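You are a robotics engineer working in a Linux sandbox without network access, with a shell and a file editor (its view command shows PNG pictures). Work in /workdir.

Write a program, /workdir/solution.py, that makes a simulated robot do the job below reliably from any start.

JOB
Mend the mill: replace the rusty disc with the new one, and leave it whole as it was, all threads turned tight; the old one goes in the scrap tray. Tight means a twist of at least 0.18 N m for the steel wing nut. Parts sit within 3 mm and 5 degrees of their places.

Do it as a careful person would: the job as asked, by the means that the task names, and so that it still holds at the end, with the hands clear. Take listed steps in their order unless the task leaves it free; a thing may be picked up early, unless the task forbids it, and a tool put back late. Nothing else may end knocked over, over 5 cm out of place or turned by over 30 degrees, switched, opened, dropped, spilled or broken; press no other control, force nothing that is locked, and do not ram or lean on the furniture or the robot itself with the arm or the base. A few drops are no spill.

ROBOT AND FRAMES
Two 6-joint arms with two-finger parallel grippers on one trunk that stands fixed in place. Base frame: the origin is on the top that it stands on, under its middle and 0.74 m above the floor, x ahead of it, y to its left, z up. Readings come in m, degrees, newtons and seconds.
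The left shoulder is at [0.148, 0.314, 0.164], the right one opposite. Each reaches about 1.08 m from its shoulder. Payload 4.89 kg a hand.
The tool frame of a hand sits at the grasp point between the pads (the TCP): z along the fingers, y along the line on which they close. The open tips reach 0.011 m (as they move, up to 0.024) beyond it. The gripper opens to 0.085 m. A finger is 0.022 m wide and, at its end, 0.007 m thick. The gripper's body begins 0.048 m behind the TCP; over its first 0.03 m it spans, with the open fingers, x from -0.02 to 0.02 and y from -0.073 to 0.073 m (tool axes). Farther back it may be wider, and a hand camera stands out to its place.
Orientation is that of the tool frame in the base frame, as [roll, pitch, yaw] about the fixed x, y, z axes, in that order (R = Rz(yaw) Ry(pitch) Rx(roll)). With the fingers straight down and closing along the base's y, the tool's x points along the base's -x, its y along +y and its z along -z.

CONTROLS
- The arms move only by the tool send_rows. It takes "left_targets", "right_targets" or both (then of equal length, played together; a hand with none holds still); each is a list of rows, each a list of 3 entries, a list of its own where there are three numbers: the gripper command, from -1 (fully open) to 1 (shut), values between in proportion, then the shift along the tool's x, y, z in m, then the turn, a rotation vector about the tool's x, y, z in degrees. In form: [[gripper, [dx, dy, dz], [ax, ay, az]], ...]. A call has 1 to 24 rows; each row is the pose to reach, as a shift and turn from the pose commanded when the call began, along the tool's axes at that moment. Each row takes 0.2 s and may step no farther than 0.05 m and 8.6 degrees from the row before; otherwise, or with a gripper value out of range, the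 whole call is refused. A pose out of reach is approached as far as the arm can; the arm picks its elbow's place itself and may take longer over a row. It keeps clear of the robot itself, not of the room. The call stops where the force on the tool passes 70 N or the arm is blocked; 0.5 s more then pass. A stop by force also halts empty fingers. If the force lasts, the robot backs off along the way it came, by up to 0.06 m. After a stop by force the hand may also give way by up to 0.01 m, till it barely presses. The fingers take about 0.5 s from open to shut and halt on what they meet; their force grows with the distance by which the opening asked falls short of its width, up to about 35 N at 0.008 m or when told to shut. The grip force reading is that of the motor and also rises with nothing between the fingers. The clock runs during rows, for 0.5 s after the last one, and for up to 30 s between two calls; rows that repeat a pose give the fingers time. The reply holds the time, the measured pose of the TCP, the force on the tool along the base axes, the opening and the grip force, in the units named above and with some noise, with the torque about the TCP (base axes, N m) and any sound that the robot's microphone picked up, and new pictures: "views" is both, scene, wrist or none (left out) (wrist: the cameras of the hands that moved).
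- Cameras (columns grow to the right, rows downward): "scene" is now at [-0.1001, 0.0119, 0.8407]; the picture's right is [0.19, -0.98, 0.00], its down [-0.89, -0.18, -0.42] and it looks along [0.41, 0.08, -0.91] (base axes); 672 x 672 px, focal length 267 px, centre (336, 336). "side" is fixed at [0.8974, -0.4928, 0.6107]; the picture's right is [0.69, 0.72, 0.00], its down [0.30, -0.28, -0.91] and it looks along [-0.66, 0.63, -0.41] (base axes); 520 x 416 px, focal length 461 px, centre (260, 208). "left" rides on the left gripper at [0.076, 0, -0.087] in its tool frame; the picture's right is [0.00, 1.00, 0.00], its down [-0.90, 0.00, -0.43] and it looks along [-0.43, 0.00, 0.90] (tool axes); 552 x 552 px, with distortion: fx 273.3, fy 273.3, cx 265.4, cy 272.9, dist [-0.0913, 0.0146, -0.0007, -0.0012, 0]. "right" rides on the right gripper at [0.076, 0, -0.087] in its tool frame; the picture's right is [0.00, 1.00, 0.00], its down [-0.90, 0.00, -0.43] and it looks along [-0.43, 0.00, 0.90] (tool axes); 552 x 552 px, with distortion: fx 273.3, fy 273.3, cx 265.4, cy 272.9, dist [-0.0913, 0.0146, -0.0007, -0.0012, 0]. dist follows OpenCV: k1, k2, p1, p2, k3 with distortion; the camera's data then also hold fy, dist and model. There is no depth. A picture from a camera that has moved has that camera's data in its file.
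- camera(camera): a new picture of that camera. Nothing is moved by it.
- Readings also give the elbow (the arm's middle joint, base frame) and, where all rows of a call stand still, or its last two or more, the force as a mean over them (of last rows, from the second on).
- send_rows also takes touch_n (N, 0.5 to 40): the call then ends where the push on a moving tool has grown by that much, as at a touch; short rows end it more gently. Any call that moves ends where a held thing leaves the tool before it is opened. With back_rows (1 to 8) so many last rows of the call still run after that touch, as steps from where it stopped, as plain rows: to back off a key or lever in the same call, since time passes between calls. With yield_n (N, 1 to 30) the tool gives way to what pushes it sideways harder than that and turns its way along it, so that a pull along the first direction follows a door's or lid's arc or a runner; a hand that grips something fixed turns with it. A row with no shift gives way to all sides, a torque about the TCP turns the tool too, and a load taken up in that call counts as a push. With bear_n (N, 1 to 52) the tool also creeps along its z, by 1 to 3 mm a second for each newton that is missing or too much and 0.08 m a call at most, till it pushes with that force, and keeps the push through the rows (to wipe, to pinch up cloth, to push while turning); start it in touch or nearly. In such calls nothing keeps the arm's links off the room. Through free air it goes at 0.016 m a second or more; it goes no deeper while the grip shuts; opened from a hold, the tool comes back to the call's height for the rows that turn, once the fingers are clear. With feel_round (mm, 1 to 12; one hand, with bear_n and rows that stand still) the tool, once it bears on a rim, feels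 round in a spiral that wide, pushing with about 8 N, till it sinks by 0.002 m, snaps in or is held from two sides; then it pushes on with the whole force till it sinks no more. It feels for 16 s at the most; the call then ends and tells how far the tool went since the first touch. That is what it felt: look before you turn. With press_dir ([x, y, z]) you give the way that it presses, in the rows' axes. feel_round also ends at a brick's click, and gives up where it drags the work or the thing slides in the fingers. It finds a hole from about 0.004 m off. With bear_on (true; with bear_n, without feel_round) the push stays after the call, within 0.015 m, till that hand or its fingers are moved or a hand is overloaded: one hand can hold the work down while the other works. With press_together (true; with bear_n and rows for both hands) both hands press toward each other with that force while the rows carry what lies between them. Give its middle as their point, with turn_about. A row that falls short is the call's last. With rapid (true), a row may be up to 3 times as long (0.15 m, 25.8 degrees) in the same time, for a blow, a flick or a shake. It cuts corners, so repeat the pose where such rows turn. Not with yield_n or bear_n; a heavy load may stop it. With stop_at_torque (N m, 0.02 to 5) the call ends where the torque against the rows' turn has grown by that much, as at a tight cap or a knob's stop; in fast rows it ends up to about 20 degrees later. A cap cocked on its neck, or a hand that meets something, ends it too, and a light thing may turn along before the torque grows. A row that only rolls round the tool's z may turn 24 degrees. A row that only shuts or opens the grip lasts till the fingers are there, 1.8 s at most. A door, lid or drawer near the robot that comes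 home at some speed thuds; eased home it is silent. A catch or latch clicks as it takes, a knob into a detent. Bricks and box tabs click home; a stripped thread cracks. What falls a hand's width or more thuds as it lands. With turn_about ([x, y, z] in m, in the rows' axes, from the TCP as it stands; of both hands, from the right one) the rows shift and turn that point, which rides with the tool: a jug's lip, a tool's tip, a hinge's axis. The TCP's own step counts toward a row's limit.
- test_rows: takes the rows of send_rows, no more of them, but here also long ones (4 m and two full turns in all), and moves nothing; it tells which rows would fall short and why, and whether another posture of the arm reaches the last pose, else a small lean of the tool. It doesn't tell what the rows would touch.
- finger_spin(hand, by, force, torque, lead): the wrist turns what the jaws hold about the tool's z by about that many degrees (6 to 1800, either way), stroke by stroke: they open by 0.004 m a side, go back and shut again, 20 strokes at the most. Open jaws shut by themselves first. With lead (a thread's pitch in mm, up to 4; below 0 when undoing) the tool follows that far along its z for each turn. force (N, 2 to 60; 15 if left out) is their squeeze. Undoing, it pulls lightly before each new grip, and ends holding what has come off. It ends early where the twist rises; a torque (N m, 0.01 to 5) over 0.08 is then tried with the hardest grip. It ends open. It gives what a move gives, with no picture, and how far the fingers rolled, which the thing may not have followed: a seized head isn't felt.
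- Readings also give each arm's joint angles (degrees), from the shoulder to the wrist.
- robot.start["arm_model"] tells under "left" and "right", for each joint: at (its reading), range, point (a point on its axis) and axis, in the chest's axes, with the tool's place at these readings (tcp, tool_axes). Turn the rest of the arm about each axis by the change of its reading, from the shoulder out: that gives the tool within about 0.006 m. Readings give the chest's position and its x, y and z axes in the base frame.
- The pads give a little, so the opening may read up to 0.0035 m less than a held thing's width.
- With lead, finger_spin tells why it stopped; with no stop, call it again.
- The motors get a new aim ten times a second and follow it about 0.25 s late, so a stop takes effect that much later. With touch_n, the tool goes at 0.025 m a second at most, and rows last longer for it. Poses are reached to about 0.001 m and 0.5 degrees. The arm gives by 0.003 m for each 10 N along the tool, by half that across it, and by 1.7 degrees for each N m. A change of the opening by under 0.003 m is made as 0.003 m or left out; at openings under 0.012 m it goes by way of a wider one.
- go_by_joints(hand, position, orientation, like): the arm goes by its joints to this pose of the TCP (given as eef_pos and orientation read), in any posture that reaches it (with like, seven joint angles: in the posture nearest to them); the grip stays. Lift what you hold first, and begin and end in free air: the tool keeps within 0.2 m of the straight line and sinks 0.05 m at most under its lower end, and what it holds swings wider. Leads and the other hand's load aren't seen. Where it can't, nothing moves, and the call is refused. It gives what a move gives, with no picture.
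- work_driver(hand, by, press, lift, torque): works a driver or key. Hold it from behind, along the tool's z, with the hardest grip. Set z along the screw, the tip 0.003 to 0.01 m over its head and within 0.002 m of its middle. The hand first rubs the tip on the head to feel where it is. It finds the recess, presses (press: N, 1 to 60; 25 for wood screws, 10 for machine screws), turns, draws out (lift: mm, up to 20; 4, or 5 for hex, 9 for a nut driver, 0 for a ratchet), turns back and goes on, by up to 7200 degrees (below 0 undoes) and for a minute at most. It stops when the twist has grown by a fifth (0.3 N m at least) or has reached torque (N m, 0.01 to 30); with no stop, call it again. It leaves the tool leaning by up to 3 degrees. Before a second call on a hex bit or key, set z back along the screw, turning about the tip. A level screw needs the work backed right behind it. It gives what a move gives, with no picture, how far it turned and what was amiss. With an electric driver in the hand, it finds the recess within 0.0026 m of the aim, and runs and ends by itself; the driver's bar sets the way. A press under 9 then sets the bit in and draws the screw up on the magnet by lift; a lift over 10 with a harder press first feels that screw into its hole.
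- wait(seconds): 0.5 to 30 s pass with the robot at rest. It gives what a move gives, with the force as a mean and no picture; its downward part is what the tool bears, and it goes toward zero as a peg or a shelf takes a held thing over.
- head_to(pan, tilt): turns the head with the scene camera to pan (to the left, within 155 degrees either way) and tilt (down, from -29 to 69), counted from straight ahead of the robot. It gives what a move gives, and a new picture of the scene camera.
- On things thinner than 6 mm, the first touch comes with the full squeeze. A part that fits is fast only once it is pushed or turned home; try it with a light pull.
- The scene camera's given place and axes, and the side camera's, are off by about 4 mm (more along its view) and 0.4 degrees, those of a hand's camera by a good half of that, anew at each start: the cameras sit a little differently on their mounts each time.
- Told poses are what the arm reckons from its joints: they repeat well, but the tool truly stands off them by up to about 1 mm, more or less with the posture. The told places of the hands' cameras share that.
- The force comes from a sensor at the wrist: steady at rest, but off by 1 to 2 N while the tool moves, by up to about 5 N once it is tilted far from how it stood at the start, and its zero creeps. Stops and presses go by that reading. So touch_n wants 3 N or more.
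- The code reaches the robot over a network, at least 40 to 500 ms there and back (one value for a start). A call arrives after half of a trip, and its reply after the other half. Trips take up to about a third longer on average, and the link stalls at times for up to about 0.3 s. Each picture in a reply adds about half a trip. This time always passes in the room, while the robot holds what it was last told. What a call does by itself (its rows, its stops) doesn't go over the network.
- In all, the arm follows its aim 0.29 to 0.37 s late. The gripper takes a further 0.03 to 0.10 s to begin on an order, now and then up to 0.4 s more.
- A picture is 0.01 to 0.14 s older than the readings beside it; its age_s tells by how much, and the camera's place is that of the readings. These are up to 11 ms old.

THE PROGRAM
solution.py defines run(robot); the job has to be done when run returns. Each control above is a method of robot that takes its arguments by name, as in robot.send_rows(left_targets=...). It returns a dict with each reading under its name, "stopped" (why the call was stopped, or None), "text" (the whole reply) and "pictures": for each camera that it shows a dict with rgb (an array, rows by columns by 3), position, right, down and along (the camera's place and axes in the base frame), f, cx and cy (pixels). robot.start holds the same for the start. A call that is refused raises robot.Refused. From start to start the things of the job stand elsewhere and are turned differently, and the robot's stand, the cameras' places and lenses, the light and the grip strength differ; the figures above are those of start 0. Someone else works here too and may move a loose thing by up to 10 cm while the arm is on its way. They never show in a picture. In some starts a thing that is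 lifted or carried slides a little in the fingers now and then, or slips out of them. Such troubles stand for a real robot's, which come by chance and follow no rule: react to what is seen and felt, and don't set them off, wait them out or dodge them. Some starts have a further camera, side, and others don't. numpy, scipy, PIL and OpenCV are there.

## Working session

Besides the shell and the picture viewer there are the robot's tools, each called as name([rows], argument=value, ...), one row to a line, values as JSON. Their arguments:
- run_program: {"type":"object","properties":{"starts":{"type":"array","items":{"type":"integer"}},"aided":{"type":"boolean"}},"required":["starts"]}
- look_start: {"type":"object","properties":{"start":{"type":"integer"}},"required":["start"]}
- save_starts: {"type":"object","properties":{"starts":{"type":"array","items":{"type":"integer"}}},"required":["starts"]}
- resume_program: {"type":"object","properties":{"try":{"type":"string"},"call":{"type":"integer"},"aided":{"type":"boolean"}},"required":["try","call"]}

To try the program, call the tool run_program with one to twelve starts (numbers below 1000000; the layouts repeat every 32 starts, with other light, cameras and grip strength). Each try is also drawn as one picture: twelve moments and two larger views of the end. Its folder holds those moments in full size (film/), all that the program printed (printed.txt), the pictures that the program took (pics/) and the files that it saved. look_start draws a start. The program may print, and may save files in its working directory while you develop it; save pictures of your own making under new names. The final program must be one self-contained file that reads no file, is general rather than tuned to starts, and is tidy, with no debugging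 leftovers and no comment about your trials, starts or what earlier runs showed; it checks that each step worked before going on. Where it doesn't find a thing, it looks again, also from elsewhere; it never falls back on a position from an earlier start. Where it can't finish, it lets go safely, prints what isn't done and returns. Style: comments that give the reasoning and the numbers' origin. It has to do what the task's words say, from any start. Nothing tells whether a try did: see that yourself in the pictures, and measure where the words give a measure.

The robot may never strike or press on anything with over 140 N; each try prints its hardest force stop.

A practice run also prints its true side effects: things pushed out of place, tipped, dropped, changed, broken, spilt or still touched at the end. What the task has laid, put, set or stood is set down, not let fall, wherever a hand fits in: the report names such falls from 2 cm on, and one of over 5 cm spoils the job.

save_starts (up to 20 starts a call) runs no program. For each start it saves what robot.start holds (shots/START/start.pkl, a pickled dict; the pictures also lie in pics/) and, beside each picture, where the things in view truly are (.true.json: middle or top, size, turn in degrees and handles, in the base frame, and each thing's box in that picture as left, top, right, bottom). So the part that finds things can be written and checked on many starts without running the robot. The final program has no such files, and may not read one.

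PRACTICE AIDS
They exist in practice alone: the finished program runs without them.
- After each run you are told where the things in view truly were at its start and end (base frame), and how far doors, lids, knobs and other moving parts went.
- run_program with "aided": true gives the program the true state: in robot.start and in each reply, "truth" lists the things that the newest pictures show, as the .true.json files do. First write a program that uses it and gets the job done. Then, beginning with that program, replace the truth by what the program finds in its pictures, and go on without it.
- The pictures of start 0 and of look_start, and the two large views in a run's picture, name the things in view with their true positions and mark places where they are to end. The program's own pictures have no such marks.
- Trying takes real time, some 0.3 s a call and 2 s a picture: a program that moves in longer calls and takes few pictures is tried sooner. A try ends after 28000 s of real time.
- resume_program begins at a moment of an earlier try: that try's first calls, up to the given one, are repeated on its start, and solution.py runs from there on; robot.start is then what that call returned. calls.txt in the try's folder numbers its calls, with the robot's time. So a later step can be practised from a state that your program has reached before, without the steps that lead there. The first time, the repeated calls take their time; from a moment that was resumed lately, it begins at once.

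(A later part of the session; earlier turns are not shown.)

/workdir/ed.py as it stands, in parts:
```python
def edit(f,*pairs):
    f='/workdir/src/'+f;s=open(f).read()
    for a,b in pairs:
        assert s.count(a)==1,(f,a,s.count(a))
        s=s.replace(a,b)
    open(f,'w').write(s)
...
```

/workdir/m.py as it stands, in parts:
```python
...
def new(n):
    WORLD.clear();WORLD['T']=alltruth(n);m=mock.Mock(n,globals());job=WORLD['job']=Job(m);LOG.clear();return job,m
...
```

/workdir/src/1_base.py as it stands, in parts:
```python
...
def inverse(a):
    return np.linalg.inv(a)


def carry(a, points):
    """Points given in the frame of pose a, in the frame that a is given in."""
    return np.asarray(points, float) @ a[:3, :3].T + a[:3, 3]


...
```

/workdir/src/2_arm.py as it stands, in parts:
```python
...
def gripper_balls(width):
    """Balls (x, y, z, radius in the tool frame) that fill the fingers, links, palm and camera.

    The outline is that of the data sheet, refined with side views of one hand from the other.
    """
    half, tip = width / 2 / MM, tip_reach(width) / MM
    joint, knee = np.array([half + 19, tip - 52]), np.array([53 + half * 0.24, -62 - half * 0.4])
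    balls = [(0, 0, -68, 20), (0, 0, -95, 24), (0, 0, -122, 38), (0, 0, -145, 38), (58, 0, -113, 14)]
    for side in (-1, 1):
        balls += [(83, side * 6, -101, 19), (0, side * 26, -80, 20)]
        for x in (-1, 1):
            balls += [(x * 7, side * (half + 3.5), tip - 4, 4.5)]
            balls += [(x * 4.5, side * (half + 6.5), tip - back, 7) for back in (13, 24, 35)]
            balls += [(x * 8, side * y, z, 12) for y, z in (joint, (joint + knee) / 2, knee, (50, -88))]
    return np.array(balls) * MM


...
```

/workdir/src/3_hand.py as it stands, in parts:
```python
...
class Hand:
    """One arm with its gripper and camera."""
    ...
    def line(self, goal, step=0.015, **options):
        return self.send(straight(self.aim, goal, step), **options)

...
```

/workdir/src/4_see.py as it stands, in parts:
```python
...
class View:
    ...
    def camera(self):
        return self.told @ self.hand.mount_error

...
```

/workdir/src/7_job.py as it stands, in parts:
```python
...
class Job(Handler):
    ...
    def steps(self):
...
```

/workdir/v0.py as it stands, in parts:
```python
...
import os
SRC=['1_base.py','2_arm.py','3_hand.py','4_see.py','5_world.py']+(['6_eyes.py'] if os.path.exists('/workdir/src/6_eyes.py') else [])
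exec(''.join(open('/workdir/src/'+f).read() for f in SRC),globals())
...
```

```bash
cd /workdir && cat src/6_eyes.py; cat x_log.py; cat lg.sh; cat ed.py
```

```text
# ---------------------------------------------------------------- looking
# Only the hands' cameras are used: the others may be blocked, and can't come near enough.

CELL = 0.005                  # the bench is mapped in squares of this size
TALL = 0.28                   # the leaflet is the tallest thing on it, with 0.265


def disk(size):
    return cv2.getStructuringElement(cv2.MORPH_ELLIPSE, (2 * round(size / CELL / 2) + 1,) * 2)


class Eyes:
    def __init__(self, link):
        self.link = link
        self.hand = self.mill = self.bench = None
        self.views = []                                # those of the survey
        self.random = np.random.default_rng(0)         # so that a second look differs from the first

    def shoot(self, hand):
        picture = self.link.call("camera", camera=hand.name)["pictures"][hand.name]
        robot = np.vstack([post_balls(), *(h.arm.balls(h.joints, h.width) for h in self.link.hands.values())])
        return View(hand, picture, robot, self.link.shapes)

    def glance(self, hand, point):
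        """Look towards a point from high up, in a room not known yet: the shoulder doesn't turn."""
        now = hand.joints
        postures = np.array(list(product([now[0]], [np.clip(now[1], -8, 4)], range(45, 96, 10), range(0, 181, 15),
                                         range(30, 151, 15), range(-165, 166, 15))), float)
        cameras = hand.arm.tools(postures) @ CAMERA
        place, sight = cameras[:, :3, 3], (cameras @ turn(X, 11))[:, :3, 2]
        cost = (2 * norm(unit(point - place) - sight) + 2 * abs(place[:, 2] - 0.62)
                + norm((place - point)[:, :2]) + 0.2 * norm((postures - now) * SWEEP))
        room = hand.room()
        for goal in postures[np.argsort(cost)[:300]]:
            if (room(between(now, goal, 0.03)) > min(0.03, room(now)[0] - 0.003)).all():
                with suppress(NoRoom):
                    hand.travel(hand.arm.tools(goal)[0])
                    break
        self.views.append(self.shoot(hand))

    def look(self, point, distance, others=(), without=()):
        """A view of a point, with a clear line of sight and unlike some other views.

        The point is put 10 degrees above the picture's middle, as the fingers fill the bottom.
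        """
        hand = self.hand
        cameras = np.array([pose(point) @ turn(Z, side) @ turn(Y, 180 + slant) @ turn(Z, roll) @ shift(z=-distance) @ turn(X, -10)
                            for slant, side in [(0, 0), *product((20, 38, 55), range(0, 360, 45))]
                            for roll in range(0, 360, 30)])
        cameras = cameras[(cameras @ inverse(CAMERA))[:, 2, 3] > 0.08]     # above parts not found yet
        tools, parts = cameras @ inverse(CAMERA), np.linspace(0.15, 1, 18)
        sights = point + (cameras[:, None, :3, 3] - point) * parts[:, None]
        solids = post_solids() + hand.other.solids + self.link.solids(without=("room", *without))
        clear = (np.min([solid(sights) for solid in solids], 0) / (parts * distance)).min(1)
        cost = (0.1 * np.maximum(0.2 - clear, 0) + 0.006 * (1 + cameras[:, 2, 2]) + 0.002 * self.random.random(len(tools))
                + 0.004 * np.nan_to_num(norm((hand.arm.solve(tools) - hand.joints) * SWEEP)))
        for view in others:
            cost += 0.01 * np.maximum(1 - norm(twist(inverse(view.told) @ cameras)) / 120, 0)
            cost += 0.01 * np.maximum(1 - norm(cameras[:, :3, 2] - view.told[:3, 2]) / 0.6, 0)
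        best, = hand.best([(index,) for index in range(len(tools))], lambda index: [tools[index]],
                          lambda index: cost[index], "look", enough=0.03, width=max(hand.width, hand.opening))
        hand.travel(tools[best])
        return self.shoot(hand)

    def look_round(self, point, distance, count, without=()):
        views = []
        for _ in range(count):
            views.append(self.look(point, distance, views, without))
        return views

    # ---- the first survey

    def from_shoulders(self, points):
        return np.min([norm((points - hand.arm.shoulder)[..., :2]) for hand in self.link.hands.values()], 0)

    def survey(self):
        """Find the mill and map its bench; choose the working hand and park the other one."""
        link = self.link
        # Until it has been seen, all that is low counts as taken, but for the shoulders' own room.
        link.things["clutter"] = [lambda points: np.maximum(points[..., 2] - 0.3, 0.32 - self.from_shoulders(points))]
        for ahead, aside in ((0.12, 0.08), (0.25, 0.25), (0.1, -0.2), (0.45, 0)):
            for hand in link.hands.values():
                self.glance(hand, np.array([ahead, np.sign(hand.arm.shoulder[1]) * aside, 0]))
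            quality, mill = self.spot_mill()
            if quality > SURE:
                break
        else:
            raise Trouble("the mill wasn't found")
        self.set_mill(mill, aimed(carry(mill, (-SHAFT_HEIGHT, 0, MILL_INSET)), Z, mill[:3, 2]))

        # The arm on the emptier half of the bench does the work.
        crowd = self.map_bench()
        side = 1 if crowd[:, :crowd.shape[1] // 2].sum() > crowd[:, crowd.shape[1] // 2:].sum() else -1
        self.hand = max(link.hands.values(), key=lambda hand: side * hand.arm.shoulder @ self.bench[:3, 1])
        link.things["room"] = bench_solids(self.bench, side)
        self.park(self.hand.other)

        self.views.append(self.look(carry(self.bench, (-0.15, side * 0.17, 0)), 0.45))
        close = self.look_round(carry(mill, (0, 0, -0.03)), 0.22, 4, without=("mill", "yoke", "rusty disc"))
        self.views += close
        mill = self.measure_mill(close)
        self.set_mill(mill, aimed(carry(mill, (-SHAFT_HEIGHT, 0, MILL_INSET)), Z, mill[:3, 2]))
        moves = np.arange(-0.06, 0.06, MM)[:, None] * mill[:3, 2]
        self.bench = pose(moves[match(self.views[-5:], BENCH, self.bench, moves=moves).argmax()]) @ self.bench
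        link.things["room"] = bench_solids(self.bench, side)
        link.over_bench = box(self.bench, (-BENCH_DEPTH, -BENCH_HALF, -1), (0, BENCH_HALF, 2))
        self.map_bench()

    def spot_mill(self):
        """Match and pose of the mill in far views: first its hopper's rim, then the way it faces."""
        tiles = [shift(x, y, SHAFT_HEIGHT + HOPPER_TOP * MM) for x in np.arange(-0.4, 0.7, 0.08) for y in np.arange(-0.6, 0.61, 0.08)
                 if self.from_shoulders(np.array([x, y, 0])) > 0.15]
        whole = list(self.link.shapes)
        return max((best_fit(self.views, WHOLE_MILL, [mill_pose(*rim[:2, 3], heading) @ shift(z=HOPPER_BACK * MM)
                                                      for heading in range(0, 360, 4)], 0.008, 0.002, whole)
                    for _, rim in search(self.views, HOPPER_RIM, tiles, 0.04, 0.004)[:3]), key=lambda entry: entry[0])

    def measure_mill(self, views):
        """The mill's pose to a millimetre, and with it the way the camera really sits on the hand.

        A camera that is 5 mm off lets outlines catch on the wrong edges, hence the several starts.
        """
        hand, own, tries = views[0].hand, list(self.link.shapes), []
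        for offset in (0 * Z, *np.eye(3), *-np.eye(3)):
            mill, hand.mount_error = self.mill, pose(0.005 * offset)
            for reaches in ((12, 10, 8, 6, 4, 3), (8, 6, 4, 3, 2), (4, 3, 2, 2, 2)):
                _, mill = search(views, WHOLE_MILL, [on_bench(mill, (0, 0, yaw)) for yaw in range(-8, 9, 2)], 0.016, 0.002, own)[0]
                mill = fit(views, WHOLE_MILL, mill, on_bench, own, reaches, mount=True)
            tries.append((match(views, WHOLE_MILL, mill, own)[0], mill, hand.mount_error))
            if tries[-1][0] > 0.56:
                break
        quality, mill, hand.mount_error = max(tries, key=lambda entry: entry[0])
        if quality < 0.4:
            raise Trouble("the mill wasn't made out from near")
        return mill

    def set_mill(self, mill, bench):
        self.mill, self.bench = mill, bench
        self.link.record("mill", BARE_MILL, mill, mill_solids(mill))
        self.link.record("yoke", YOKE, mill, yoke_solids(mill, 0))
        DISC.record(self.link, "rusty disc", mill @ shift(z=DISC_HOME))

    def cells(self):
        xs, ys = np.arange(CELL / 2 - BENCH_DEPTH, 0, CELL), np.arange(CELL / 2 - BENCH_HALF, BENCH_HALF, CELL)
        return carry(self.bench, block(xs, ys, [0])).reshape(len(xs), len(ys), 3)

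    def map_bench(self):
        """Take what is wider than a loose part and wasn't seen to be bare for a tall obstacle.

        Bench and tray have far more red than blue, even in shadow; paper and steel have under
        half of that. Returns where something other than the yellow bench was seen.
        """
        cells = self.cells()
        seen, low, bare = np.zeros((3, *cells.shape[:2]), bool)
        for view in self.views:
            shown = view.shows(cells.reshape(-1, 3), margin=0.008).reshape(seen.shape)
            if shown.mean() > 0.05:
                logs = sample(view.logs, view.project(cells))
                tints = logs[..., :2] - logs[..., 2:]
                warm = tints > (0.62, 0.45) * np.percentile(tints[shown], 70, axis=0)
                seen, low, bare = seen | shown, low | shown & warm[..., 0], bare | shown & warm[..., 1]
        # What mill, post and shoulders hide is their own room.
        under_mill = capsule(*carry(self.mill, [(-SHAFT_HEIGHT, 0, z) for z in (-0.3, 0.03)]), 0.1)
        unknown = (under_mill(cells) > 0) & (norm(cells) > 0.12) & (self.from_shoulders(cells) > 0.3)
        taken = ~low & (seen | unknown) & (self.from_shoulders(cells) > 0.16)
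        # Closing fills in where the bench shows through the open ends of the leaflet's tent.
        taken = cv2.morphologyEx(np.uint8(taken), cv2.MORPH_OPEN, disk(0.11), borderValue=0)
        taken = cv2.morphologyEx(taken, cv2.MORPH_CLOSE, disk(0.12))
        apart = np.float32(ndimage.distance_transform_edt(1 - taken) * CELL - 0.025 if taken.any() else taken + 1)
        back, corner = inverse(self.bench), np.array([-BENCH_HALF, -BENCH_DEPTH])

        def clutter(points):
            flat = carry(back, points)[..., 1::-1] - corner
            inside = np.clip(flat, 0, (2 * BENCH_HALF, BENCH_DEPTH))
            return outside(sample(apart, inside / CELL) + norm(flat - inside), points[..., 2] - TALL)
        self.link.things["clutter"] = [clutter]
        return seen & ~bare

    def park(self, hand):
        """Stand an arm upright, its shoulder's housing towards the front edge."""
        postures = [([swing, lean, 30, 120, 125, 90],) for swing in range(-90, 121, 15) for lean in (0, -15)]
        posture, = hand.best(postures, hand.arm.tools,
                             lambda joints: 1e-5 * abs(joints[1]) - 0.01 * hand.arm.chain(joints)[1][0] @ self.bench[:3, 0],
                             "park the idle arm", width=hand.width)
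        hand.travel(hand.arm.tools(posture)[0])

    # ---- loose things

    def in_tray(self, point):
        return "tray" in self.link.shapes and (abs(carry(inverse(self.link.frame("tray")), point)[:2]) < TRAY_SIZE / 2).all()

    def resting(self, views, name, kind, point, reach):
        """Proof and frame of a thing that rests in some way within reach of a point."""
        ground = pose((*point[:2], TRAY_FLOOR * (kind is not TRAY and self.in_tray(point))))
        _, frame = best_fit(views, kind.shape, [ground @ rest for rest in kind.rests], reach, reach / 12, [name])
        if kind is not NUT and red(views, frame) == (name == "new disc"):
            return 0, frame
        return proof(views, kind.shape, frame, [name]), frame

    def spot(self, view, name, kind):
        """The best guess at a thing in one view: tried where the bench shows edges that nothing known explains."""
        cells, size = self.cells()[1:-1, 1:-1] + 0.01 * Z, round(2 * kind.radius / CELL)
        shown = view.shows(cells.reshape(-1, 3), [name], margin=0.004).reshape(cells.shape[:2])
        edges = cv2.blur(np.float32(view.grain[..., 0] > 0.7), (3, 3))
        busy = sample(edges, view.project(cells)) * shown * (self.link.things["clutter"][0](cells) > -0.015)
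        busy = ndimage.gaussian_filter(busy, size / 3, mode="constant")
        peaks = (busy == ndimage.maximum_filter(busy, size)) & (busy > 0.02)
        return max((self.resting([view], name, kind, point, 0.008 + kind.radius / 2)
                    for point in cells[peaks][np.argsort(-busy[peaks])[:8]]), key=lambda entry: entry[0], default=(0, None))

    def tour(self, near):
        """Views of the bench, at first round a point and then farther afield, each place twice."""
        places = sorted(carry(self.bench, block((-0.13, -0.38), (-0.32, -0.11, 0.11, 0.32), [0])), key=lambda p: norm(p - near))
        seen = [[] for _ in range(len(places) + 1)]
        for index in (0, 0, 0, *range(1, len(seen)), 0, *range(1, len(seen))):
            with suppress(NoRoom):
                seen[index].append(self.look([near, *places][index], 0.38 if index else 0.3, seen[index]))
                yield seen[index][-1]

    def find(self, name, kind):
        """Find a loose thing on the bench, put it on record and give its frame.

        It is looked for where it is on record, or else in the survey's views, and then on a tour.
        """
        distance, near, views = 0.18 + kind.radius, carry(self.mill, (-SHAFT_HEIGHT, 0, 0)), self.views
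        if name in self.link.shapes:
            frame = self.link.frame(name)
            near = carry(frame, kind.shape.middle) * (1, 1, 0)
            views = [self.look(near, distance, without=[name])]
            seen = fit(views, kind.shape, frame, on_bench, [name])
            # A part that hasn't moved is known better from where the fingers left it.
            if (not mounted(frame) and proof(views, kind.shape, seen, [name]) > PROVEN
                    and norm(seen[:3, 3] - frame[:3, 3]) < 2 * MM and (kind is DISC or norm(twist(inverse(frame) @ seen)) < 8)):
                return frame
        for view in chain(views, self.tour(near)):
            quality, frame = self.spot(view, name, kind)
            if quality > 0.6 * PROVEN:
                point = carry(frame, kind.shape.middle)
                close = self.look_round(point, distance, 2, [name])
                quality, frame = self.resting(close, name, kind, point, 0.008 + kind.radius / 4)
                if quality > PROVEN:
                    kind.record(self.link, name, frame)
                    return frame
        raise Trouble(f"the {name} can't be found")

    def on_axis(self, name, kind, home, farthest):
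        """How far out from home a part sits on its stud or shaft, and by what angle it is turned.

        None if it isn't on record there, or isn't seen there.
        """
        if name not in self.link.shapes or not mounted(self.link.frame(name)):
            return None
        outs, angles, views = np.arange(-MM, farthest, MM), range(0, kind.period, 10), []
        for count in range(1, 5):
            views.append(self.look(carry(home, kind.shape.middle), 0.16 + kind.radius, views, [name]))
            scores = np.array([match(views, kind.shape, home @ turn(Z, angle), [name], outs[:, None] * home[:3, 2])
                               for angle in angles])
            if count > 1 and scores.max() > SURE:
                angle, out = np.unravel_index(scores.argmax(), scores.shape)
                return max(outs[out], 0), angles[angle]
        return None


def mounted(frame):
    """Whether a part's frame is up on the mill rather than on the bench."""
    return frame[2, 3] > SHAFT_HEIGHT / 2


def red(views, frame):
    """Whether a disc, or the tray's floor, is red rather than grey or yellow like the bench."""
    points = carry(frame, np.array(ring(28, 9, 0, 16) + ring(10, 42, 0, 16))[:, :3] * MM)
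    logs = np.vstack([sample(view.logs, view.project(points)) for view in views])
    return np.median(logs[:, 0] - logs[:, 1]) > 0.36        # rust gives about 0.5, steel 0.1


# development logging (never part of the final file)
import traceback,time,pickle,sys
np.set_printoptions(precision=1,suppress=True,linewidth=200)
LOGF=open('log.txt','w')
def log(*a): print(*a,file=LOGF,flush=True)
def tlist(d):
    t=d.get('truth') or []
    return t.get('things',[]) if isinstance(t,dict) else t
def tshow(d,keys=('nut','disc','yoke')):
    return ' '.join('%s%s/%s'%(x['name'].split()[-1][0] if 'disc' not in x['name'] else x['name'][0].upper(),[round(v*1e3) for v in x['centre']],x.get('tilt')) for x in tlist(d) if any(k in x['name'] for k in keys)).replace(', ',',')
_call=Link.call
NCALL=[0]
def call(s,control,**k):
    d=_call(s,control,**k);NCALL[0]+=1
    why=d.get('stopped') or ''
    if 'out of reach' in d.get('text',''): why+=str([l for l in d['text'].split('\n') if 'out of reach' in l])
    snd=[l for l in d.get('text','').split('\n') if 'sound' in l.lower() or 'hear' in l.lower()]
    h='left' if 'left_targets' in k else 'right'
    if 'feel_round' in k: log('    FEEL',[l for l in d['text'].split('\n') if 'feel' in l or 'felt' in l or 'touch' in l])
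    if (why or snd) and control=='send_rows':
        log('    #%d'%NCALL[0],d['time_s'],why.replace('the force on the tool ','').split(';')[0][:170].replace('changed by as much as was asked','touch').replace(' (%s hand)'%h,''),snd or '',np.array(d[h+'_eef_pos'])*1e3,d[h+'_wrist_force'],d[h+'_width'])
    return d
Link.call=call
def allows(s,p):
    NCALL[0]+=1;p=thinned(p,24)
    try: text=s.link.robot.test_rows(**s.rows(p))["text"]
    except s.link.robot.Refused as e: text='fall short REFUSED '+str(e)
    r="fall short" not in text
    if not r: log('    refused #%d'%NCALL[0],p[-1][:3,3]*1e3,sys._getframe(1).f_code.co_name,text[:120].replace('\n',' '))
    return r
Hand.allows=allows
def short(x):
    if isinstance(x,np.ndarray) and x.shape==(4,4): return '<%s up%.2f y%.0f>'%((x[:3,3]*1e3).round(1),x[2,2],np.degrees(np.arctan2(x[1,0],x[0,0])))
    if isinstance(x,(tuple,list)): return '('+','.join(map(short,x[:4]))+')'
    if isinstance(x,(float,np.floating)): return '%.3g'%x
    return str(x) if isinstance(x,(str,int,np.integer,bool,np.bool_,type(None))) else '.'
def wrap(cls,name,truth=True):
    f=getattr(cls,name)
    def g(s,*a,**k):
        t=time.process_time();r=f(s,*a,**k);d=s.link.latest;h=getattr(s,'hand',None)
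        log('  ',name,[x for x in a if isinstance(x,(str,int))],'->',short(r),'#%d'%NCALL[0],d['time_s'],'cpu%.0f'%(time.process_time()-t),*(['w %.1f'%(h.width*1e3),tshow(d)] if truth else []));return r
    setattr(cls,name,g)
for n in('clasp','let_go'): wrap(Handler,n)
for n in('press_wing','tighten'): wrap(Job,n,False)
for n in('spot','spot_mill','measure_mill'): wrap(Eyes,n,False)
wrap(Handler,'landing',False)
def truth_error(s,kind,f):
    c=carry(f,kind.shape.middle);T=[np.array(t.get('centre') or t['top']) for t in tlist(s.link.latest) if {id(NUT):'nut',id(DISC):'disc',id(TRAY):'nix'}[id(kind)] in t['name']]
    return min(((c-t)*1e3 for t in T),key=lambda v:norm(v[:2]),default=None)
_find=Eyes.find
def find(s,name,kind):
    n=len(SHOTS);f=_find(s,name,kind);log('   find',name,short(f),'err',truth_error(s,kind,f),'views',len(SHOTS)-n,'proof %.2f'%proof([LAST[0]],kind.shape,f,[name]),'#%d'%NCALL[0],s.link.latest['time_s']);return f
Eyes.find=find
_on=Eyes.on_axis
def on_axis(s,name,kind,home,far):
    n=len(SHOTS);r=_on(s,name,kind,home,far)
    if len(SHOTS)>n: log('   on_axis',name,short(r),'views',len(SHOTS)-n,'match %.2f'%match([LAST[0]],kind.shape,home@shift(z=r[0])@turn(Z,r[1]),[name])[0] if r else '','#%d'%NCALL[0],tshow(s.link.latest))
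    return r
Eyes.on_axis=on_axis
SHOTS=[];LAST=[None];SHOTF=open('shots.pk','wb')
_shoot=Eyes.shoot
def shoot(s,hand):
    v=LAST[0]=_shoot(s,hand);d=s.link.latest;f=sys._getframe(1)
    while f.f_code.co_name in('look','look_round'): f=f.f_back
    SHOTS.append(0);pic=dict(d['pictures'][hand.name]);pic['rgb']=cv2.imencode('.png',pic['rgb'])[1]
    pickle.dump(dict(tag=f.f_code.co_name+' '+str(f.f_locals.get('name','')),call=NCALL[0],hand=hand.name,pic=pic,truth=tlist(d),tool=hand.pose,width=hand.width,mount=hand.mount_error,mill=s.mill,bench=s.bench,frames={k:x[1] for k,x in s.link.shapes.items()},joints={h.name:h.joints for h in s.link.hands.values()}),SHOTF);SHOTF.flush()
    return v
Eyes.shoot=shoot
_best=Hand.best
def best(s,options,way,cost,purpose,**w):
    o=_best(s,options,way,cost,purpose,**w)
    if purpose!='look' and 'park' not in purpose: log('   best',purpose,short(o),'gap %.0f'%(s.gaps([way(*o)],**w)[0]*1e3))
    return o
Hand.best=best
_persist=Job.persist
def persist(s,step):
    def logged():
        try: step()
        except Exception as e:
            log('FAIL',repr(e),'#%d'%NCALL[0],s.link.latest['time_s'],' < '.join(f.name for f in traceback.extract_tb(e.__traceback__)[::-1]),tshow(s.link.latest));raise
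    r=_persist(s,logged);log('DONE' if r else 'GAVE UP',getattr(step,'func',step).__name__,'#%d'%NCALL[0],s.link.latest['time_s'],'cpu %.0f'%time.process_time(),tshow(s.link.latest));return r
Job.persist=persist
#!/bin/bash
# lg.sh run from to : compact log
sed -n "$2,$3p" runs/$1/log.txt | grep -v "spot \[\|landing\|press_wing" | sed 's/ y\[[-0-9,]*\]\/[0-9]*//; s/ R\[[-0-9,]*\]\/[0-9]*//; s/ N\[108,[-0-9,]*\]\/90//; s/stopped in row/r/; s/ < logged//; s/  */ /g; s/cpu0 //; s/ -> None//' | cut -c1-${4:-200}
def edit(f,*pairs):
    f='/workdir/src/'+f;s=open(f).read()
    for a,b in pairs:
        assert s.count(a)==1,(f,a,s.count(a))
        s=s.replace(a,b)
    open(f,'w').write(s)
def cut(f,a,b,new=''):
    f='/workdir/src/'+f;s=open(f).read();i=s.index(a);j=s.index(b,i) if b else len(s);open(f,'w').write(s[:i]+new+s[j:])
```

```bash
cd /workdir && cat m.py; echo ------; cat mock.py; echo ------; cat rmap.py; echo -----; cat h.py; echo ----; cat sh2.py
```

```text
# kinematic rehearsal of the whole job with perfect eyes
from h import *
import mock
def alltruth(n):
    T={}
    for k in (n+32*k for k in range(6)): T={**mock.truths(k),**T}
    if n%32==0: T['leaflet']={'centre':[-.204,-.198,0],'yaw':90}
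    T.setdefault('leaflet',{'centre':[.4,.25,0],'yaw':90});T.setdefault('nix scrap',{'top':[.08,.22,0],'yaw':90})
    return T
LOG=[];WORLD={};LOOK=[True]
def survey(e):
    link=e.link;T=WORLD['T'];yk=T['mill yoke'];f=1 if abs(yk['yaw'])<90 else -1
    mill=mill_pose(.1+f*.024,yk['centre'][1],0 if f>0 else 180);e.set_mill(mill,aimed(carry(mill,(-SHAFT_HEIGHT,0,MILL_INSET)),Z,mill[:3,2]))
    e.hand=link.hands['right' if f<0 else 'left'];link.things['room']=bench_solids(e.bench,np.sign(e.hand.arm.shoulder@e.bench[:3,1]))
    link.over_bench=box(e.bench,(-BENCH_DEPTH,-BENCH_HALF,-1),(0,BENCH_HALF,2))
    l=T['leaflet'];link.things['clutter']=[box(pose((*l['centre'][:2],0))@turn(Z,l['yaw']),(-.24,-.12,0),(.24,.12,.28))]
    e.park(e.hand.other);t=T['nix scrap'];TRAY.record(link,'tray',pose((*t['top'][:2],0))@turn(Z,t['yaw']));DISC.record(link,'new disc',pose((*T['new disc']['centre'][:2],0)))
def find(e,name,kind):
    f=e.link.frame(name)
    if LOOK[0]: e.look(carry(f,kind.shape.middle),.18+kind.radius,without=[name])
    return f
def on_axis(e,name,kind,home,far):
    if name not in e.link.shapes or not mounted(e.link.frame(name)): return None
    v=[]
    for k in range(2*LOOK[0]): v.append(e.look(carry(home,kind.shape.middle),.16+kind.radius,v,[name]))
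    return 0,0
Eyes.survey,Eyes.find,Eyes.on_axis=survey,find,on_axis
Eyes.shoot=lambda e,h:types.SimpleNamespace(told=h.pose@CAMERA)
Handler.clasp=lambda s,n,g:s.hand.grip(g or .036)
_send=Hand.send
def send(s,poses,**o):
    fr=sys._getframe(2).f_code.co_name;up=sys._getframe(1).f_code.co_name
    if o.get('touch_n')==3.5: _send(s,poses[:8]);return True
    if o.get('touch_n')==16 and abs(WORLD['job'].slide)>.01: _send(s,straight(s.aim,pose(WORLD['job'].outward*.008)@poses[-1],.01));return True
    if up=='tighten':
        WORLD['n']=WORLD.get('n',0)+1;_send(s,poses);return WORLD['n']%25==0
    return _send(s,poses)
Hand.send=send;Job.press_wing=lambda *a:True;Hand.force=lambda s,g:0
_best=Hand.best
def best(s,options,way,cost,purpose,**w):
    o=_best(s,options,way,cost,purpose,**w)
    if purpose!='look' and 'park' not in purpose:
        LOG.append(purpose.split()[0]+':'+','.join(str(int(x if abs(x)>=1 else x*1e3)) if np.ndim(x)==0 else '(%.2f %.2f)'%tuple(x[:2,3]) for x in o[:2+('set' not in purpose)])+'|%.0f'%(s.gaps([way(*o)],**w)[0]*1e3))
    return o
Hand.best=best
def new(n):
    WORLD.clear();WORLD['T']=alltruth(n);m=mock.Mock(n,globals());job=WORLD['job']=Job(m);LOG.clear();return job,m
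if __name__=='__main__':
  for n in map(int,sys.argv[1:]):
    job,m=new(n);t=time.time()
    for what,step in job.steps():
        try: step()
        except Trouble as e: LOG.append(f'\n   FAIL {what}: {e}');break
    else: job.stand_clear()
    print(n,WORLD['T']['mill yoke']['centre'][1],'t',int(m.t),'cpu',int(time.time()-t),' '.join(LOG),flush=True)
------
"""Kinematic stand-in for the robot, for checking plans offline."""
import pickle,glob,json,numpy as np
from scipy.spatial.transform import Rotation as Rot
def truths(s):
    th={}
    for f in sorted(glob.glob(f'/workdir/shots/{s}/pics/*.true.json')):
        for t in json.load(open(f))['things']:
            if 'nut' not in t['name']: th[t['name']]=t
    return th
class Mock:
    class Refused(Exception): pass
    def __init__(s,n,ns):
        s.start=pickle.load(open(f'/workdir/shots/{n}/start.pkl','rb'));s.d=dict(s.start);s.ns=ns;s.t=0;s.calls=0
        s.arm={h:ns['Arm'](s.start,h) for h in('left','right')}
        s.T={h:ns['pose'](s.d[h+'_eef_pos'],Rot.from_euler('xyz',s.d[h+'_orientation'],degrees=True).as_matrix()) for h in s.arm}
    def send_rows(s,**k):
        s.d=dict(s.d);s.calls+=1
        for h in s.arm:
            rows=k.get(h+'_targets')
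            if not rows: continue
            assert len(rows)<=24
            T0=s.T[h];prev=T0
            for g,p,r in rows:
                T=T0@s.ns['pose'](p,Rot.from_rotvec(np.radians(r)).as_matrix());D=np.linalg.inv(prev)@T
                if np.linalg.norm(D[:3,3])>.05 or np.linalg.norm(s.ns['twist'](D))>8.6: raise s.Refused('step')
                prev=T
            s.T[h]=T;s.t+=.2*len(rows)+.9
            lim=s.arm[h].limits.copy();s.arm[h].limits=lim+[-4,4];q=s.arm[h].solve(T)[0];s.arm[h].limits=lim
            s.d[h+'_eef_pos']=T[:3,3].tolist();s.d[h+'_orientation']=Rot.from_matrix(T[:3,:3]).as_euler('xyz',degrees=True).tolist()
            s.d[h+'_joint angles']=np.insert(q,2,0).tolist();s.d[h+'_width']=(1-g)*.0425
        s.d['time_s']=round(s.t,1);s.d['stopped']=None;s.d['text']='';return s.d
    def test_rows(s,**k): return {'text':''}
    def camera(s,**k): return s.d
if __name__=='__main__':
    import sys,time
    ns={};exec(open('/workdir/solution.py').read(),ns)
    for n in sys.argv[1:]:
        t=time.time();m=Mock(int(n),ns);ns['run'](m);print('start',n,'robot s',m.t,'calls',m.calls,'cpu',round(time.time()-t,1))
------
# where can a fallen part be pinched? letters: E exact by worker, R rough by worker, h by helper only, . none, # occupied
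from m import *
n=int(sys.argv[1]);what=sys.argv[2];job,m=new(n);LOOK[0]=False;job.eyes.survey();link=job.link;W=job.hand;H=W.other;e=job.eyes
link.forget('new disc');kind=NUT if what[0]=='n' else DISC
rng=np.random.default_rng(0)
def parked(hand,p):
    Q=np.array([[s,l,30,120,125,90] for s in range(-180,181,15) for l in (0,-15)],float)
    ok=hand.arm.room(Q,gripper_balls(.085),post_solids(),link.solids())>.01;Q=Q[ok]
    return Q[np.argmin(hand.arm.chain(Q)[1]@unit(p-hand.arm.shoulder))]
qH=H.joints
def can(hand,frame,group):
    holds,opening,sink=group
    return (hand.gaps([[backed(frame@h),frame@h,backed(raised(frame@h,.008))] for h in holds],opening,['x'])>.001).sum()
sg=np.sign(W.arm.shoulder[1]);xs=np.arange(0.01,.32,.02)
ys=np.arange(-.52,.30,.02)*-sg
rests=[r for r in kind.rests if upright(r)==(what[1]=='s')]
for d in xs[::-1]:
    row=''
    for y in ys:
        p=carry(e.bench,(-d,0,0));p[1]=y
        sol=link.solids(without=['room'])+post_solids()+[W.arm.foot()]
        if min(s(p+.008*Z) for s in sol)<kind.radius*.6 or link.over_bench(p)>0: row+='#';continue
        frame=pose(p+Z*TRAY_FLOOR*e.in_tray(p))@rests[rng.integers(len(rests))];ex,ro=pinches(kind,frame)
        put(m,{H.name:qH});link.latest=m.d
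        if can(W,frame,ex)>1: row+='E';continue
        if can(W,frame,ro)>1: row+='R';continue
        put(m,{W.name:parked(W,p)});link.latest=m.d
        row+='h' if can(H,frame,ro)>1 or can(H,frame,ex)>1 else '.'
    print('%.2f'%p[0],row,flush=True)
print('y from',ys[0],'to',ys[-1])
-----
# offline: rebuild the program's state at a recorded picture, on a kinematic mock
import sys,time,glob,types,numpy as np,mock,sh2,vis
from PIL import Image,ImageDraw
np.set_printoptions(precision=2,suppress=True,linewidth=200)
exec(''.join(open(f).read() for f in sorted(glob.glob('/workdir/src/*.py'))),globals())
def put(m,joints,width=None):
    for h,q in joints.items():
        T=m.T[h]=m.arm[h].tools(q)[0];m.d[h+'_eef_pos']=T[:3,3].tolist();m.d[h+'_orientation']=Rotation.from_matrix(T[:3,:3]).as_euler('xyz',degrees=True).tolist()
        m.d[h+'_joint angles']=np.insert(q,2,0).tolist()
def view_of(job,s):
    H=job.link.hands;robot=np.vstack([post_balls(),*(h.arm.balls(s['joints'][n],s['width'] if n==s['hand'] else .085) for n,h in H.items())])
    v=View(H[s['hand']],s['pic'],robot,job.link.shapes);v.rgb=s['pic']['rgb'];return v
def rebuild(run,k,L=None):
    L=L or sh2.load(run);s=L[k];m=mock.Mock(3,globals());put(m,s['joints']);m.d[s['hand']+'_width']=s['width'];m.start=m.d
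    job=Job(m);e=job.eyes;link=job.link;e.hand=link.hands[L[2]['hand']];e.hand.opening=s['width'];t=s if k>6 or len(L)<8 else L[7]
    e.hand.mount_error=next(x['mount'] for x in L[max(k,7):]+[s] if x['hand']==e.hand.name)
    e.set_mill(t['mill'],t['bench']);e.views=[view_of(job,x) for x in L[:7]]
    link.things['room']=bench_solids(e.bench,np.sign(e.hand.arm.shoulder@e.bench[:3,1]));link.over_bench=box(e.bench,(-BENCH_DEPTH,-BENCH_HALF,-1),(0,BENCH_HALF,2));e.map_bench()
    if 'rusty disc' not in s['frames']: link.forget('rusty disc')
    for n,f in s['frames'].items():
        if n=='yoke': job.slide=(inverse(e.mill)@f)[2,3];link.record('yoke',YOKE,f,yoke_solids(e.mill,job.slide))
        elif n!='mill': (NUT if 'nut' in n else DISC if 'disc' in n else TRAY).record(link,n,f)
    return job,L
def why(hand,q,**k):
    b=gripper_balls(hand.width);r={n:hand.arm.room(q,b,[],s)[0] for n,s in hand.link.things.items()}
    r.update(post=hand.arm.room(q,b,post_solids(),[])[0],other=hand.arm.room(q,b,hand.other.solids,[])[0],own=hand.arm.room(q,b,[],[])[0])
    return {n:int(v*1e3) for n,v in sorted(r.items(),key=lambda x:x[1])[:4]}
def overlay(view,items,box=None,z=2):
    I=Image.fromarray(view.rgb);box=box or (0,0,552,552)
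    I=I.crop(box).resize((int((box[2]-box[0])*z),int((box[3]-box[1])*z)),Image.BICUBIC);d=ImageDraw.Draw(I)
    for shape,frame,wo in items:
        p,a,_=view.outline(shape,frame,wo)
        for u,v in (view.project(carry(frame,p))-box[:2])*z: d.ellipse([u-1,v-1,u+1,v+1],fill=(0,255,255))
    return I
def around(view,p,r):
    u,v=view.project(np.array(p)).astype(int);return (u-r,v-r,u+r,v+r)
def map_picture(e,z=3):
    cells=e.cells();out=[]
    for view in e.views:
        shown=view.shows(cells.reshape(-1,3),margin=.008).reshape(cells.shape[:2]);rgb=sample(view.rgb,view.project(cells))*shown[...,None];out.append(rgb)
    c=e.link.things['clutter'][0](cells+.1*Z);out.append(np.dstack([(c<-.024)*255,(c<0)*128,0*c]).astype(np.uint8))
    return [Image.fromarray(o.astype(np.uint8)).resize((240*z//2,140*z//2)) for o in out]
----
import pickle,glob,sys,numpy as np,cv2,vis
from PIL import Image,ImageDraw
def load(run):
    f=open(f'/workdir/runs/{run}/shots.pk','rb');L=[]
    while True:
        try: s=pickle.load(f)
        except EOFError: return L
        s['pic']['rgb']=cv2.imdecode(s['pic']['rgb'],1);s['k']=len(L);L.append(s)
if __name__=='__main__':
    L=load(sys.argv[1]);a,b=map(int,sys.argv[2].split(':'));w=int(sys.argv[4]) if len(sys.argv)>4 else 300;ims=[]
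    for s in L[a:b]:
        I=Image.fromarray(s['pic']['rgb']).resize((w,w));ImageDraw.Draw(I).text((3,3),f"{s['k']} #{s['call']} {s['tag']}",fill=(0,255,255));ims.append(I)
    print(len(L));vis.hcat(ims,int(sys.argv[3]) if len(sys.argv)>3 else 5).save('/tmp/s.png')
```

```bash
cd /workdir && python3 - <<'E'
from ed import *
edit('2_arm.py',("""    balls = [(0, 0, -68, 20), (0, 0, -95, 24), (0, 0, -122, 38), (0, 0, -145, 38), (58, 0, -113, 14)]
    for side in (-1, 1):
        balls += [(83, side * 6, -101, 19), (0, side * 26, -80, 20)]
""","""    balls = [(0, 0, -68, 20), (0, 0, -95, 24), (0, 0, -122, 38), (0, 0, -145, 38), (58, 0, -113, 14), (-36, 0, -99, 16)]
    for side in (-1, 1):
        balls += [(83, side * 6, -101, 19), (0, side * 26, -80, 20), *((-46, side * 8, z, 10) for z in (-93, -112))]
"""),("fill the fingers, links, palm and camera.","fill the fingers, links, palm, plug and camera."))
E
(time timeout 550 python3 m.py 0 2 1 19 > /tmp/m1.txt 2>&1 &  timeout 550 python3 m.py 3 17 7 13 > /tmp/m2.txt 2>&1; wait); cat /tmp/m1.txt /tmp/m2.txt
```

```text
0 0.1 t 545 cpu 9 handle:75,0,17|15 handle:75,0,17|15 handle:66,0,13|6 set:(0.20 0.04),0|23 set:(0.22 0.14),0|12 turn:0|7 set:(0.20 -0.26),0|12 turn:-15|7 slide:-1,75,0|6 set:(0.14 -0.12),10|13 slide:-1,75,0|6 turn:15|7 turn:0|7
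2 -0.1 t 574 cpu 11 handle:79,-20,7|10 handle:75,0,17|15 handle:66,0,13|6 set:(-0.00 -0.12),0|18 set:(-0.00 -0.22),0|14 turn:-5|7 set:(-0.00 -0.30),0|12 turn:-15|7 slide:-1,75,0|6 set:(0.17 0.08),10|12 slide:-1,75,0|6 turn:5|2 turn:0|7
1 0.0 t 590 cpu 14 handle:75,30,17|15 handle:75,-15,17|15 handle:74,-20,13|3 set:(-0.00 -0.14),0|19 set:(-0.00 -0.24),0|12 turn:0|7 set:(-0.02 -0.30),0|12 turn:-15|7 slide:-1,75,0|6 set:(0.09 0.23),20|11 slide:-1,75,0|6 turn:15|7 turn:0|7
19 0.05 t 587 cpu 16 handle:75,20,17|15 handle:79,-40,7|2 handle:74,24,9|3 set:(-0.00 -0.15),0|21 set:(-0.00 -0.25),0|12 turn:0|7 set:(-0.02 -0.31),0|14 turn:-10|5 slide:-1,85,-15|7 set:(0.07 0.15),20|13 slide:-1,85,-15|7 turn:15|7 turn:-20|4
3 0.1 t 598 cpu 20 handle:75,10,17|15 handle:83,25,7|5 handle:72,16,13|5 set:(-0.00 -0.14),0|21 set:(-0.00 -0.24),0|12 turn:0|7 set:(-0.02 -0.30),0|12 turn:-5|2 slide:1,85,15|7 set:(0.04 0.19),20|10 slide:1,85,15|7 turn:15|7 turn:5|7
17 -0.05 t 581 cpu 19 handle:83,40,7|6 handle:75,0,17|15 handle:66,-4,13|6 set:(-0.00 -0.13),0|14 set:(-0.00 -0.23),0|12 turn:20|4 set:(-0.00 -0.31),0|12 turn:-15|7 slide:-1,75,0|6 set:(0.04 0.15),10|10 slide:-1,75,0|6 turn:10|5 turn:0|7
7 0.0 t 587 cpu 14 handle:75,30,17|15 handle:75,-15,17|15 handle:74,-20,13|3 set:(-0.00 -0.14),0|19 set:(-0.00 -0.24),0|12 turn:0|7 set:(-0.02 -0.30),0|12 turn:-15|7 slide:-1,75,0|6 set:(0.06 0.21),20|9 slide:-1,75,0|6 turn:15|7 turn:0|7
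13 0.1 t 597 cpu 20 handle:75,10,17|15 handle:83,25,7|5 handle:72,16,13|5 set:(-0.00 -0.14),0|21 set:(-0.00 -0.24),0|12 turn:0|7 set:(-0.02 -0.30),0|12 turn:-5|2 slide:-1,85,-15|7 set:(0.05 0.24),20|10 slide:-1,85,-15|7 turn:15|7 turn:5|7
real	0m52.419s
user	0m51.440s
sys	0m0.315s
```

```bash
cd /workdir && cat > cy.py <<'E'
# carried paths of the rehearsal: where would a slip land
import m
from m import *
_s=Hand.send;TR=[]
def send2(s,poses,**o):
    job=WORLD['job']
    if s.load is not None and job.held:
        if not TR or TR[-1][0] is not job.held: TR.append((job.held,[]))
        TR[-1][1].extend(carry(p@inverse(job.held[2]),job.held[1].shape.middle) for p in poses)
    return _s(s,poses,**o)
Hand.send=send2
import matplotlib;matplotlib.use('Agg');import matplotlib.pyplot as plt
ns=list(map(int,sys.argv[1:]));fig,ax=plt.subplots(2,len(ns),figsize=(5*len(ns),7),squeeze=False);LOOK[0]=False
for i,n in enumerate(ns):
    job,mm=new(n);TR.clear()
    for what,step in job.steps(): step()
    for h,p in TR:
        p=np.array(p);ax[0,i].plot(p[:,1],p[:,0],'.-',ms=3,lw=.7,label=h[0]+' %d'%len(p));ax[1,i].plot(p[:,1],p[:,2],'.-',ms=3,lw=.7)
    ax[0,i].axhline(job.eyes.bench[0,3]);ax[0,i].legend(fontsize=6);ax[0,i].set_title(str(n))
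    for a in ax[:,i]: a.set_aspect(1);a.grid();a.invert_xaxis()
plt.tight_layout();plt.savefig('/tmp/s.png',dpi=80)
E
python3 cy.py 2 1 3 2>&1 | tail -3
```

```text
    import matplotlib;matplotlib.use('Agg');import matplotlib.pyplot as plt
    ^^^^^^^^^^^^^^^^^
ModuleNotFoundError: No module named 'matplotlib'
```

```bash
cd /workdir && python3 - <<'E'
s=open('cy.py').read();s=s[:s.index('import matplotlib')]+'''
ns=list(map(int,sys.argv[1:]));LOOK[0]=False;I=Image.new('RGB',(500*len(ns),760),'white');d=ImageDraw.Draw(I)
C=['red','blue','green','brown','orange','purple','black','cyan','gray']
for i,n in enumerate(ns):
    job,mm=new(n);TR.clear()
    for what,step in job.steps(): step()
    top=lambda p:(500*i+300-p[1]*600,300-p[0]*600);side=lambda p:(500*i+300-p[1]*600,750-p[2]*600)
    for g in np.arange(0,.51,.1): d.line([side((0,.45,g)),side((0,-.3,g))],fill='lightgray')
    d.line([top((job.eyes.bench[0,3],.45)),top((job.eyes.bench[0,3],-.3))],fill='gray');d.ellipse([*top((.05,.05)),*top((-.05,-.05))],outline='gray')
    d.line([top(carry(job.eyes.mill,(0,0,z))) for z in (0,-.3)],fill='gray',width=20)
    for k,(h,p) in enumerate(TR):
        for f in(top,side):
            d.line([f(x) for x in p],fill=C[k])
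            for x in p: u,v=f(x);d.ellipse([u-1,v-1,u+1,v+1],fill=C[k])
        d.text((500*i+5,5+11*k),'%s %d'%(h[0],len(p)),fill=C[k])
I.save('/tmp/s.png')
''';open('cy.py','w').write(s)
E
python3 cy.py 2 1 3 2>&1 | tail -3
```

```text
  File "<string>", line 1672, in fit_nut
  File "<string>", line 1665, in tighten
h.Trouble: the first nut doesn't come down tight
```

View /tmp/s.png

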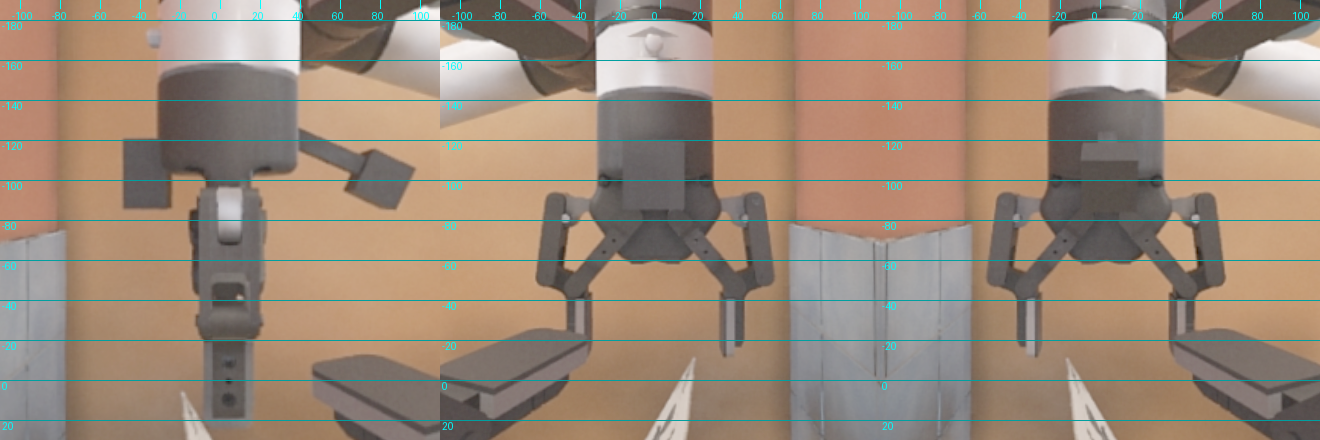

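```bash
cd /workdir && sed -i 's/^_s=Hand.send;/_s=m._send;/; s/^Hand.send=send2/m._send=send2/' cy.py && python3 cy.py 2 1 3 2>&1 | tail -3
```

```text
(no output)
```

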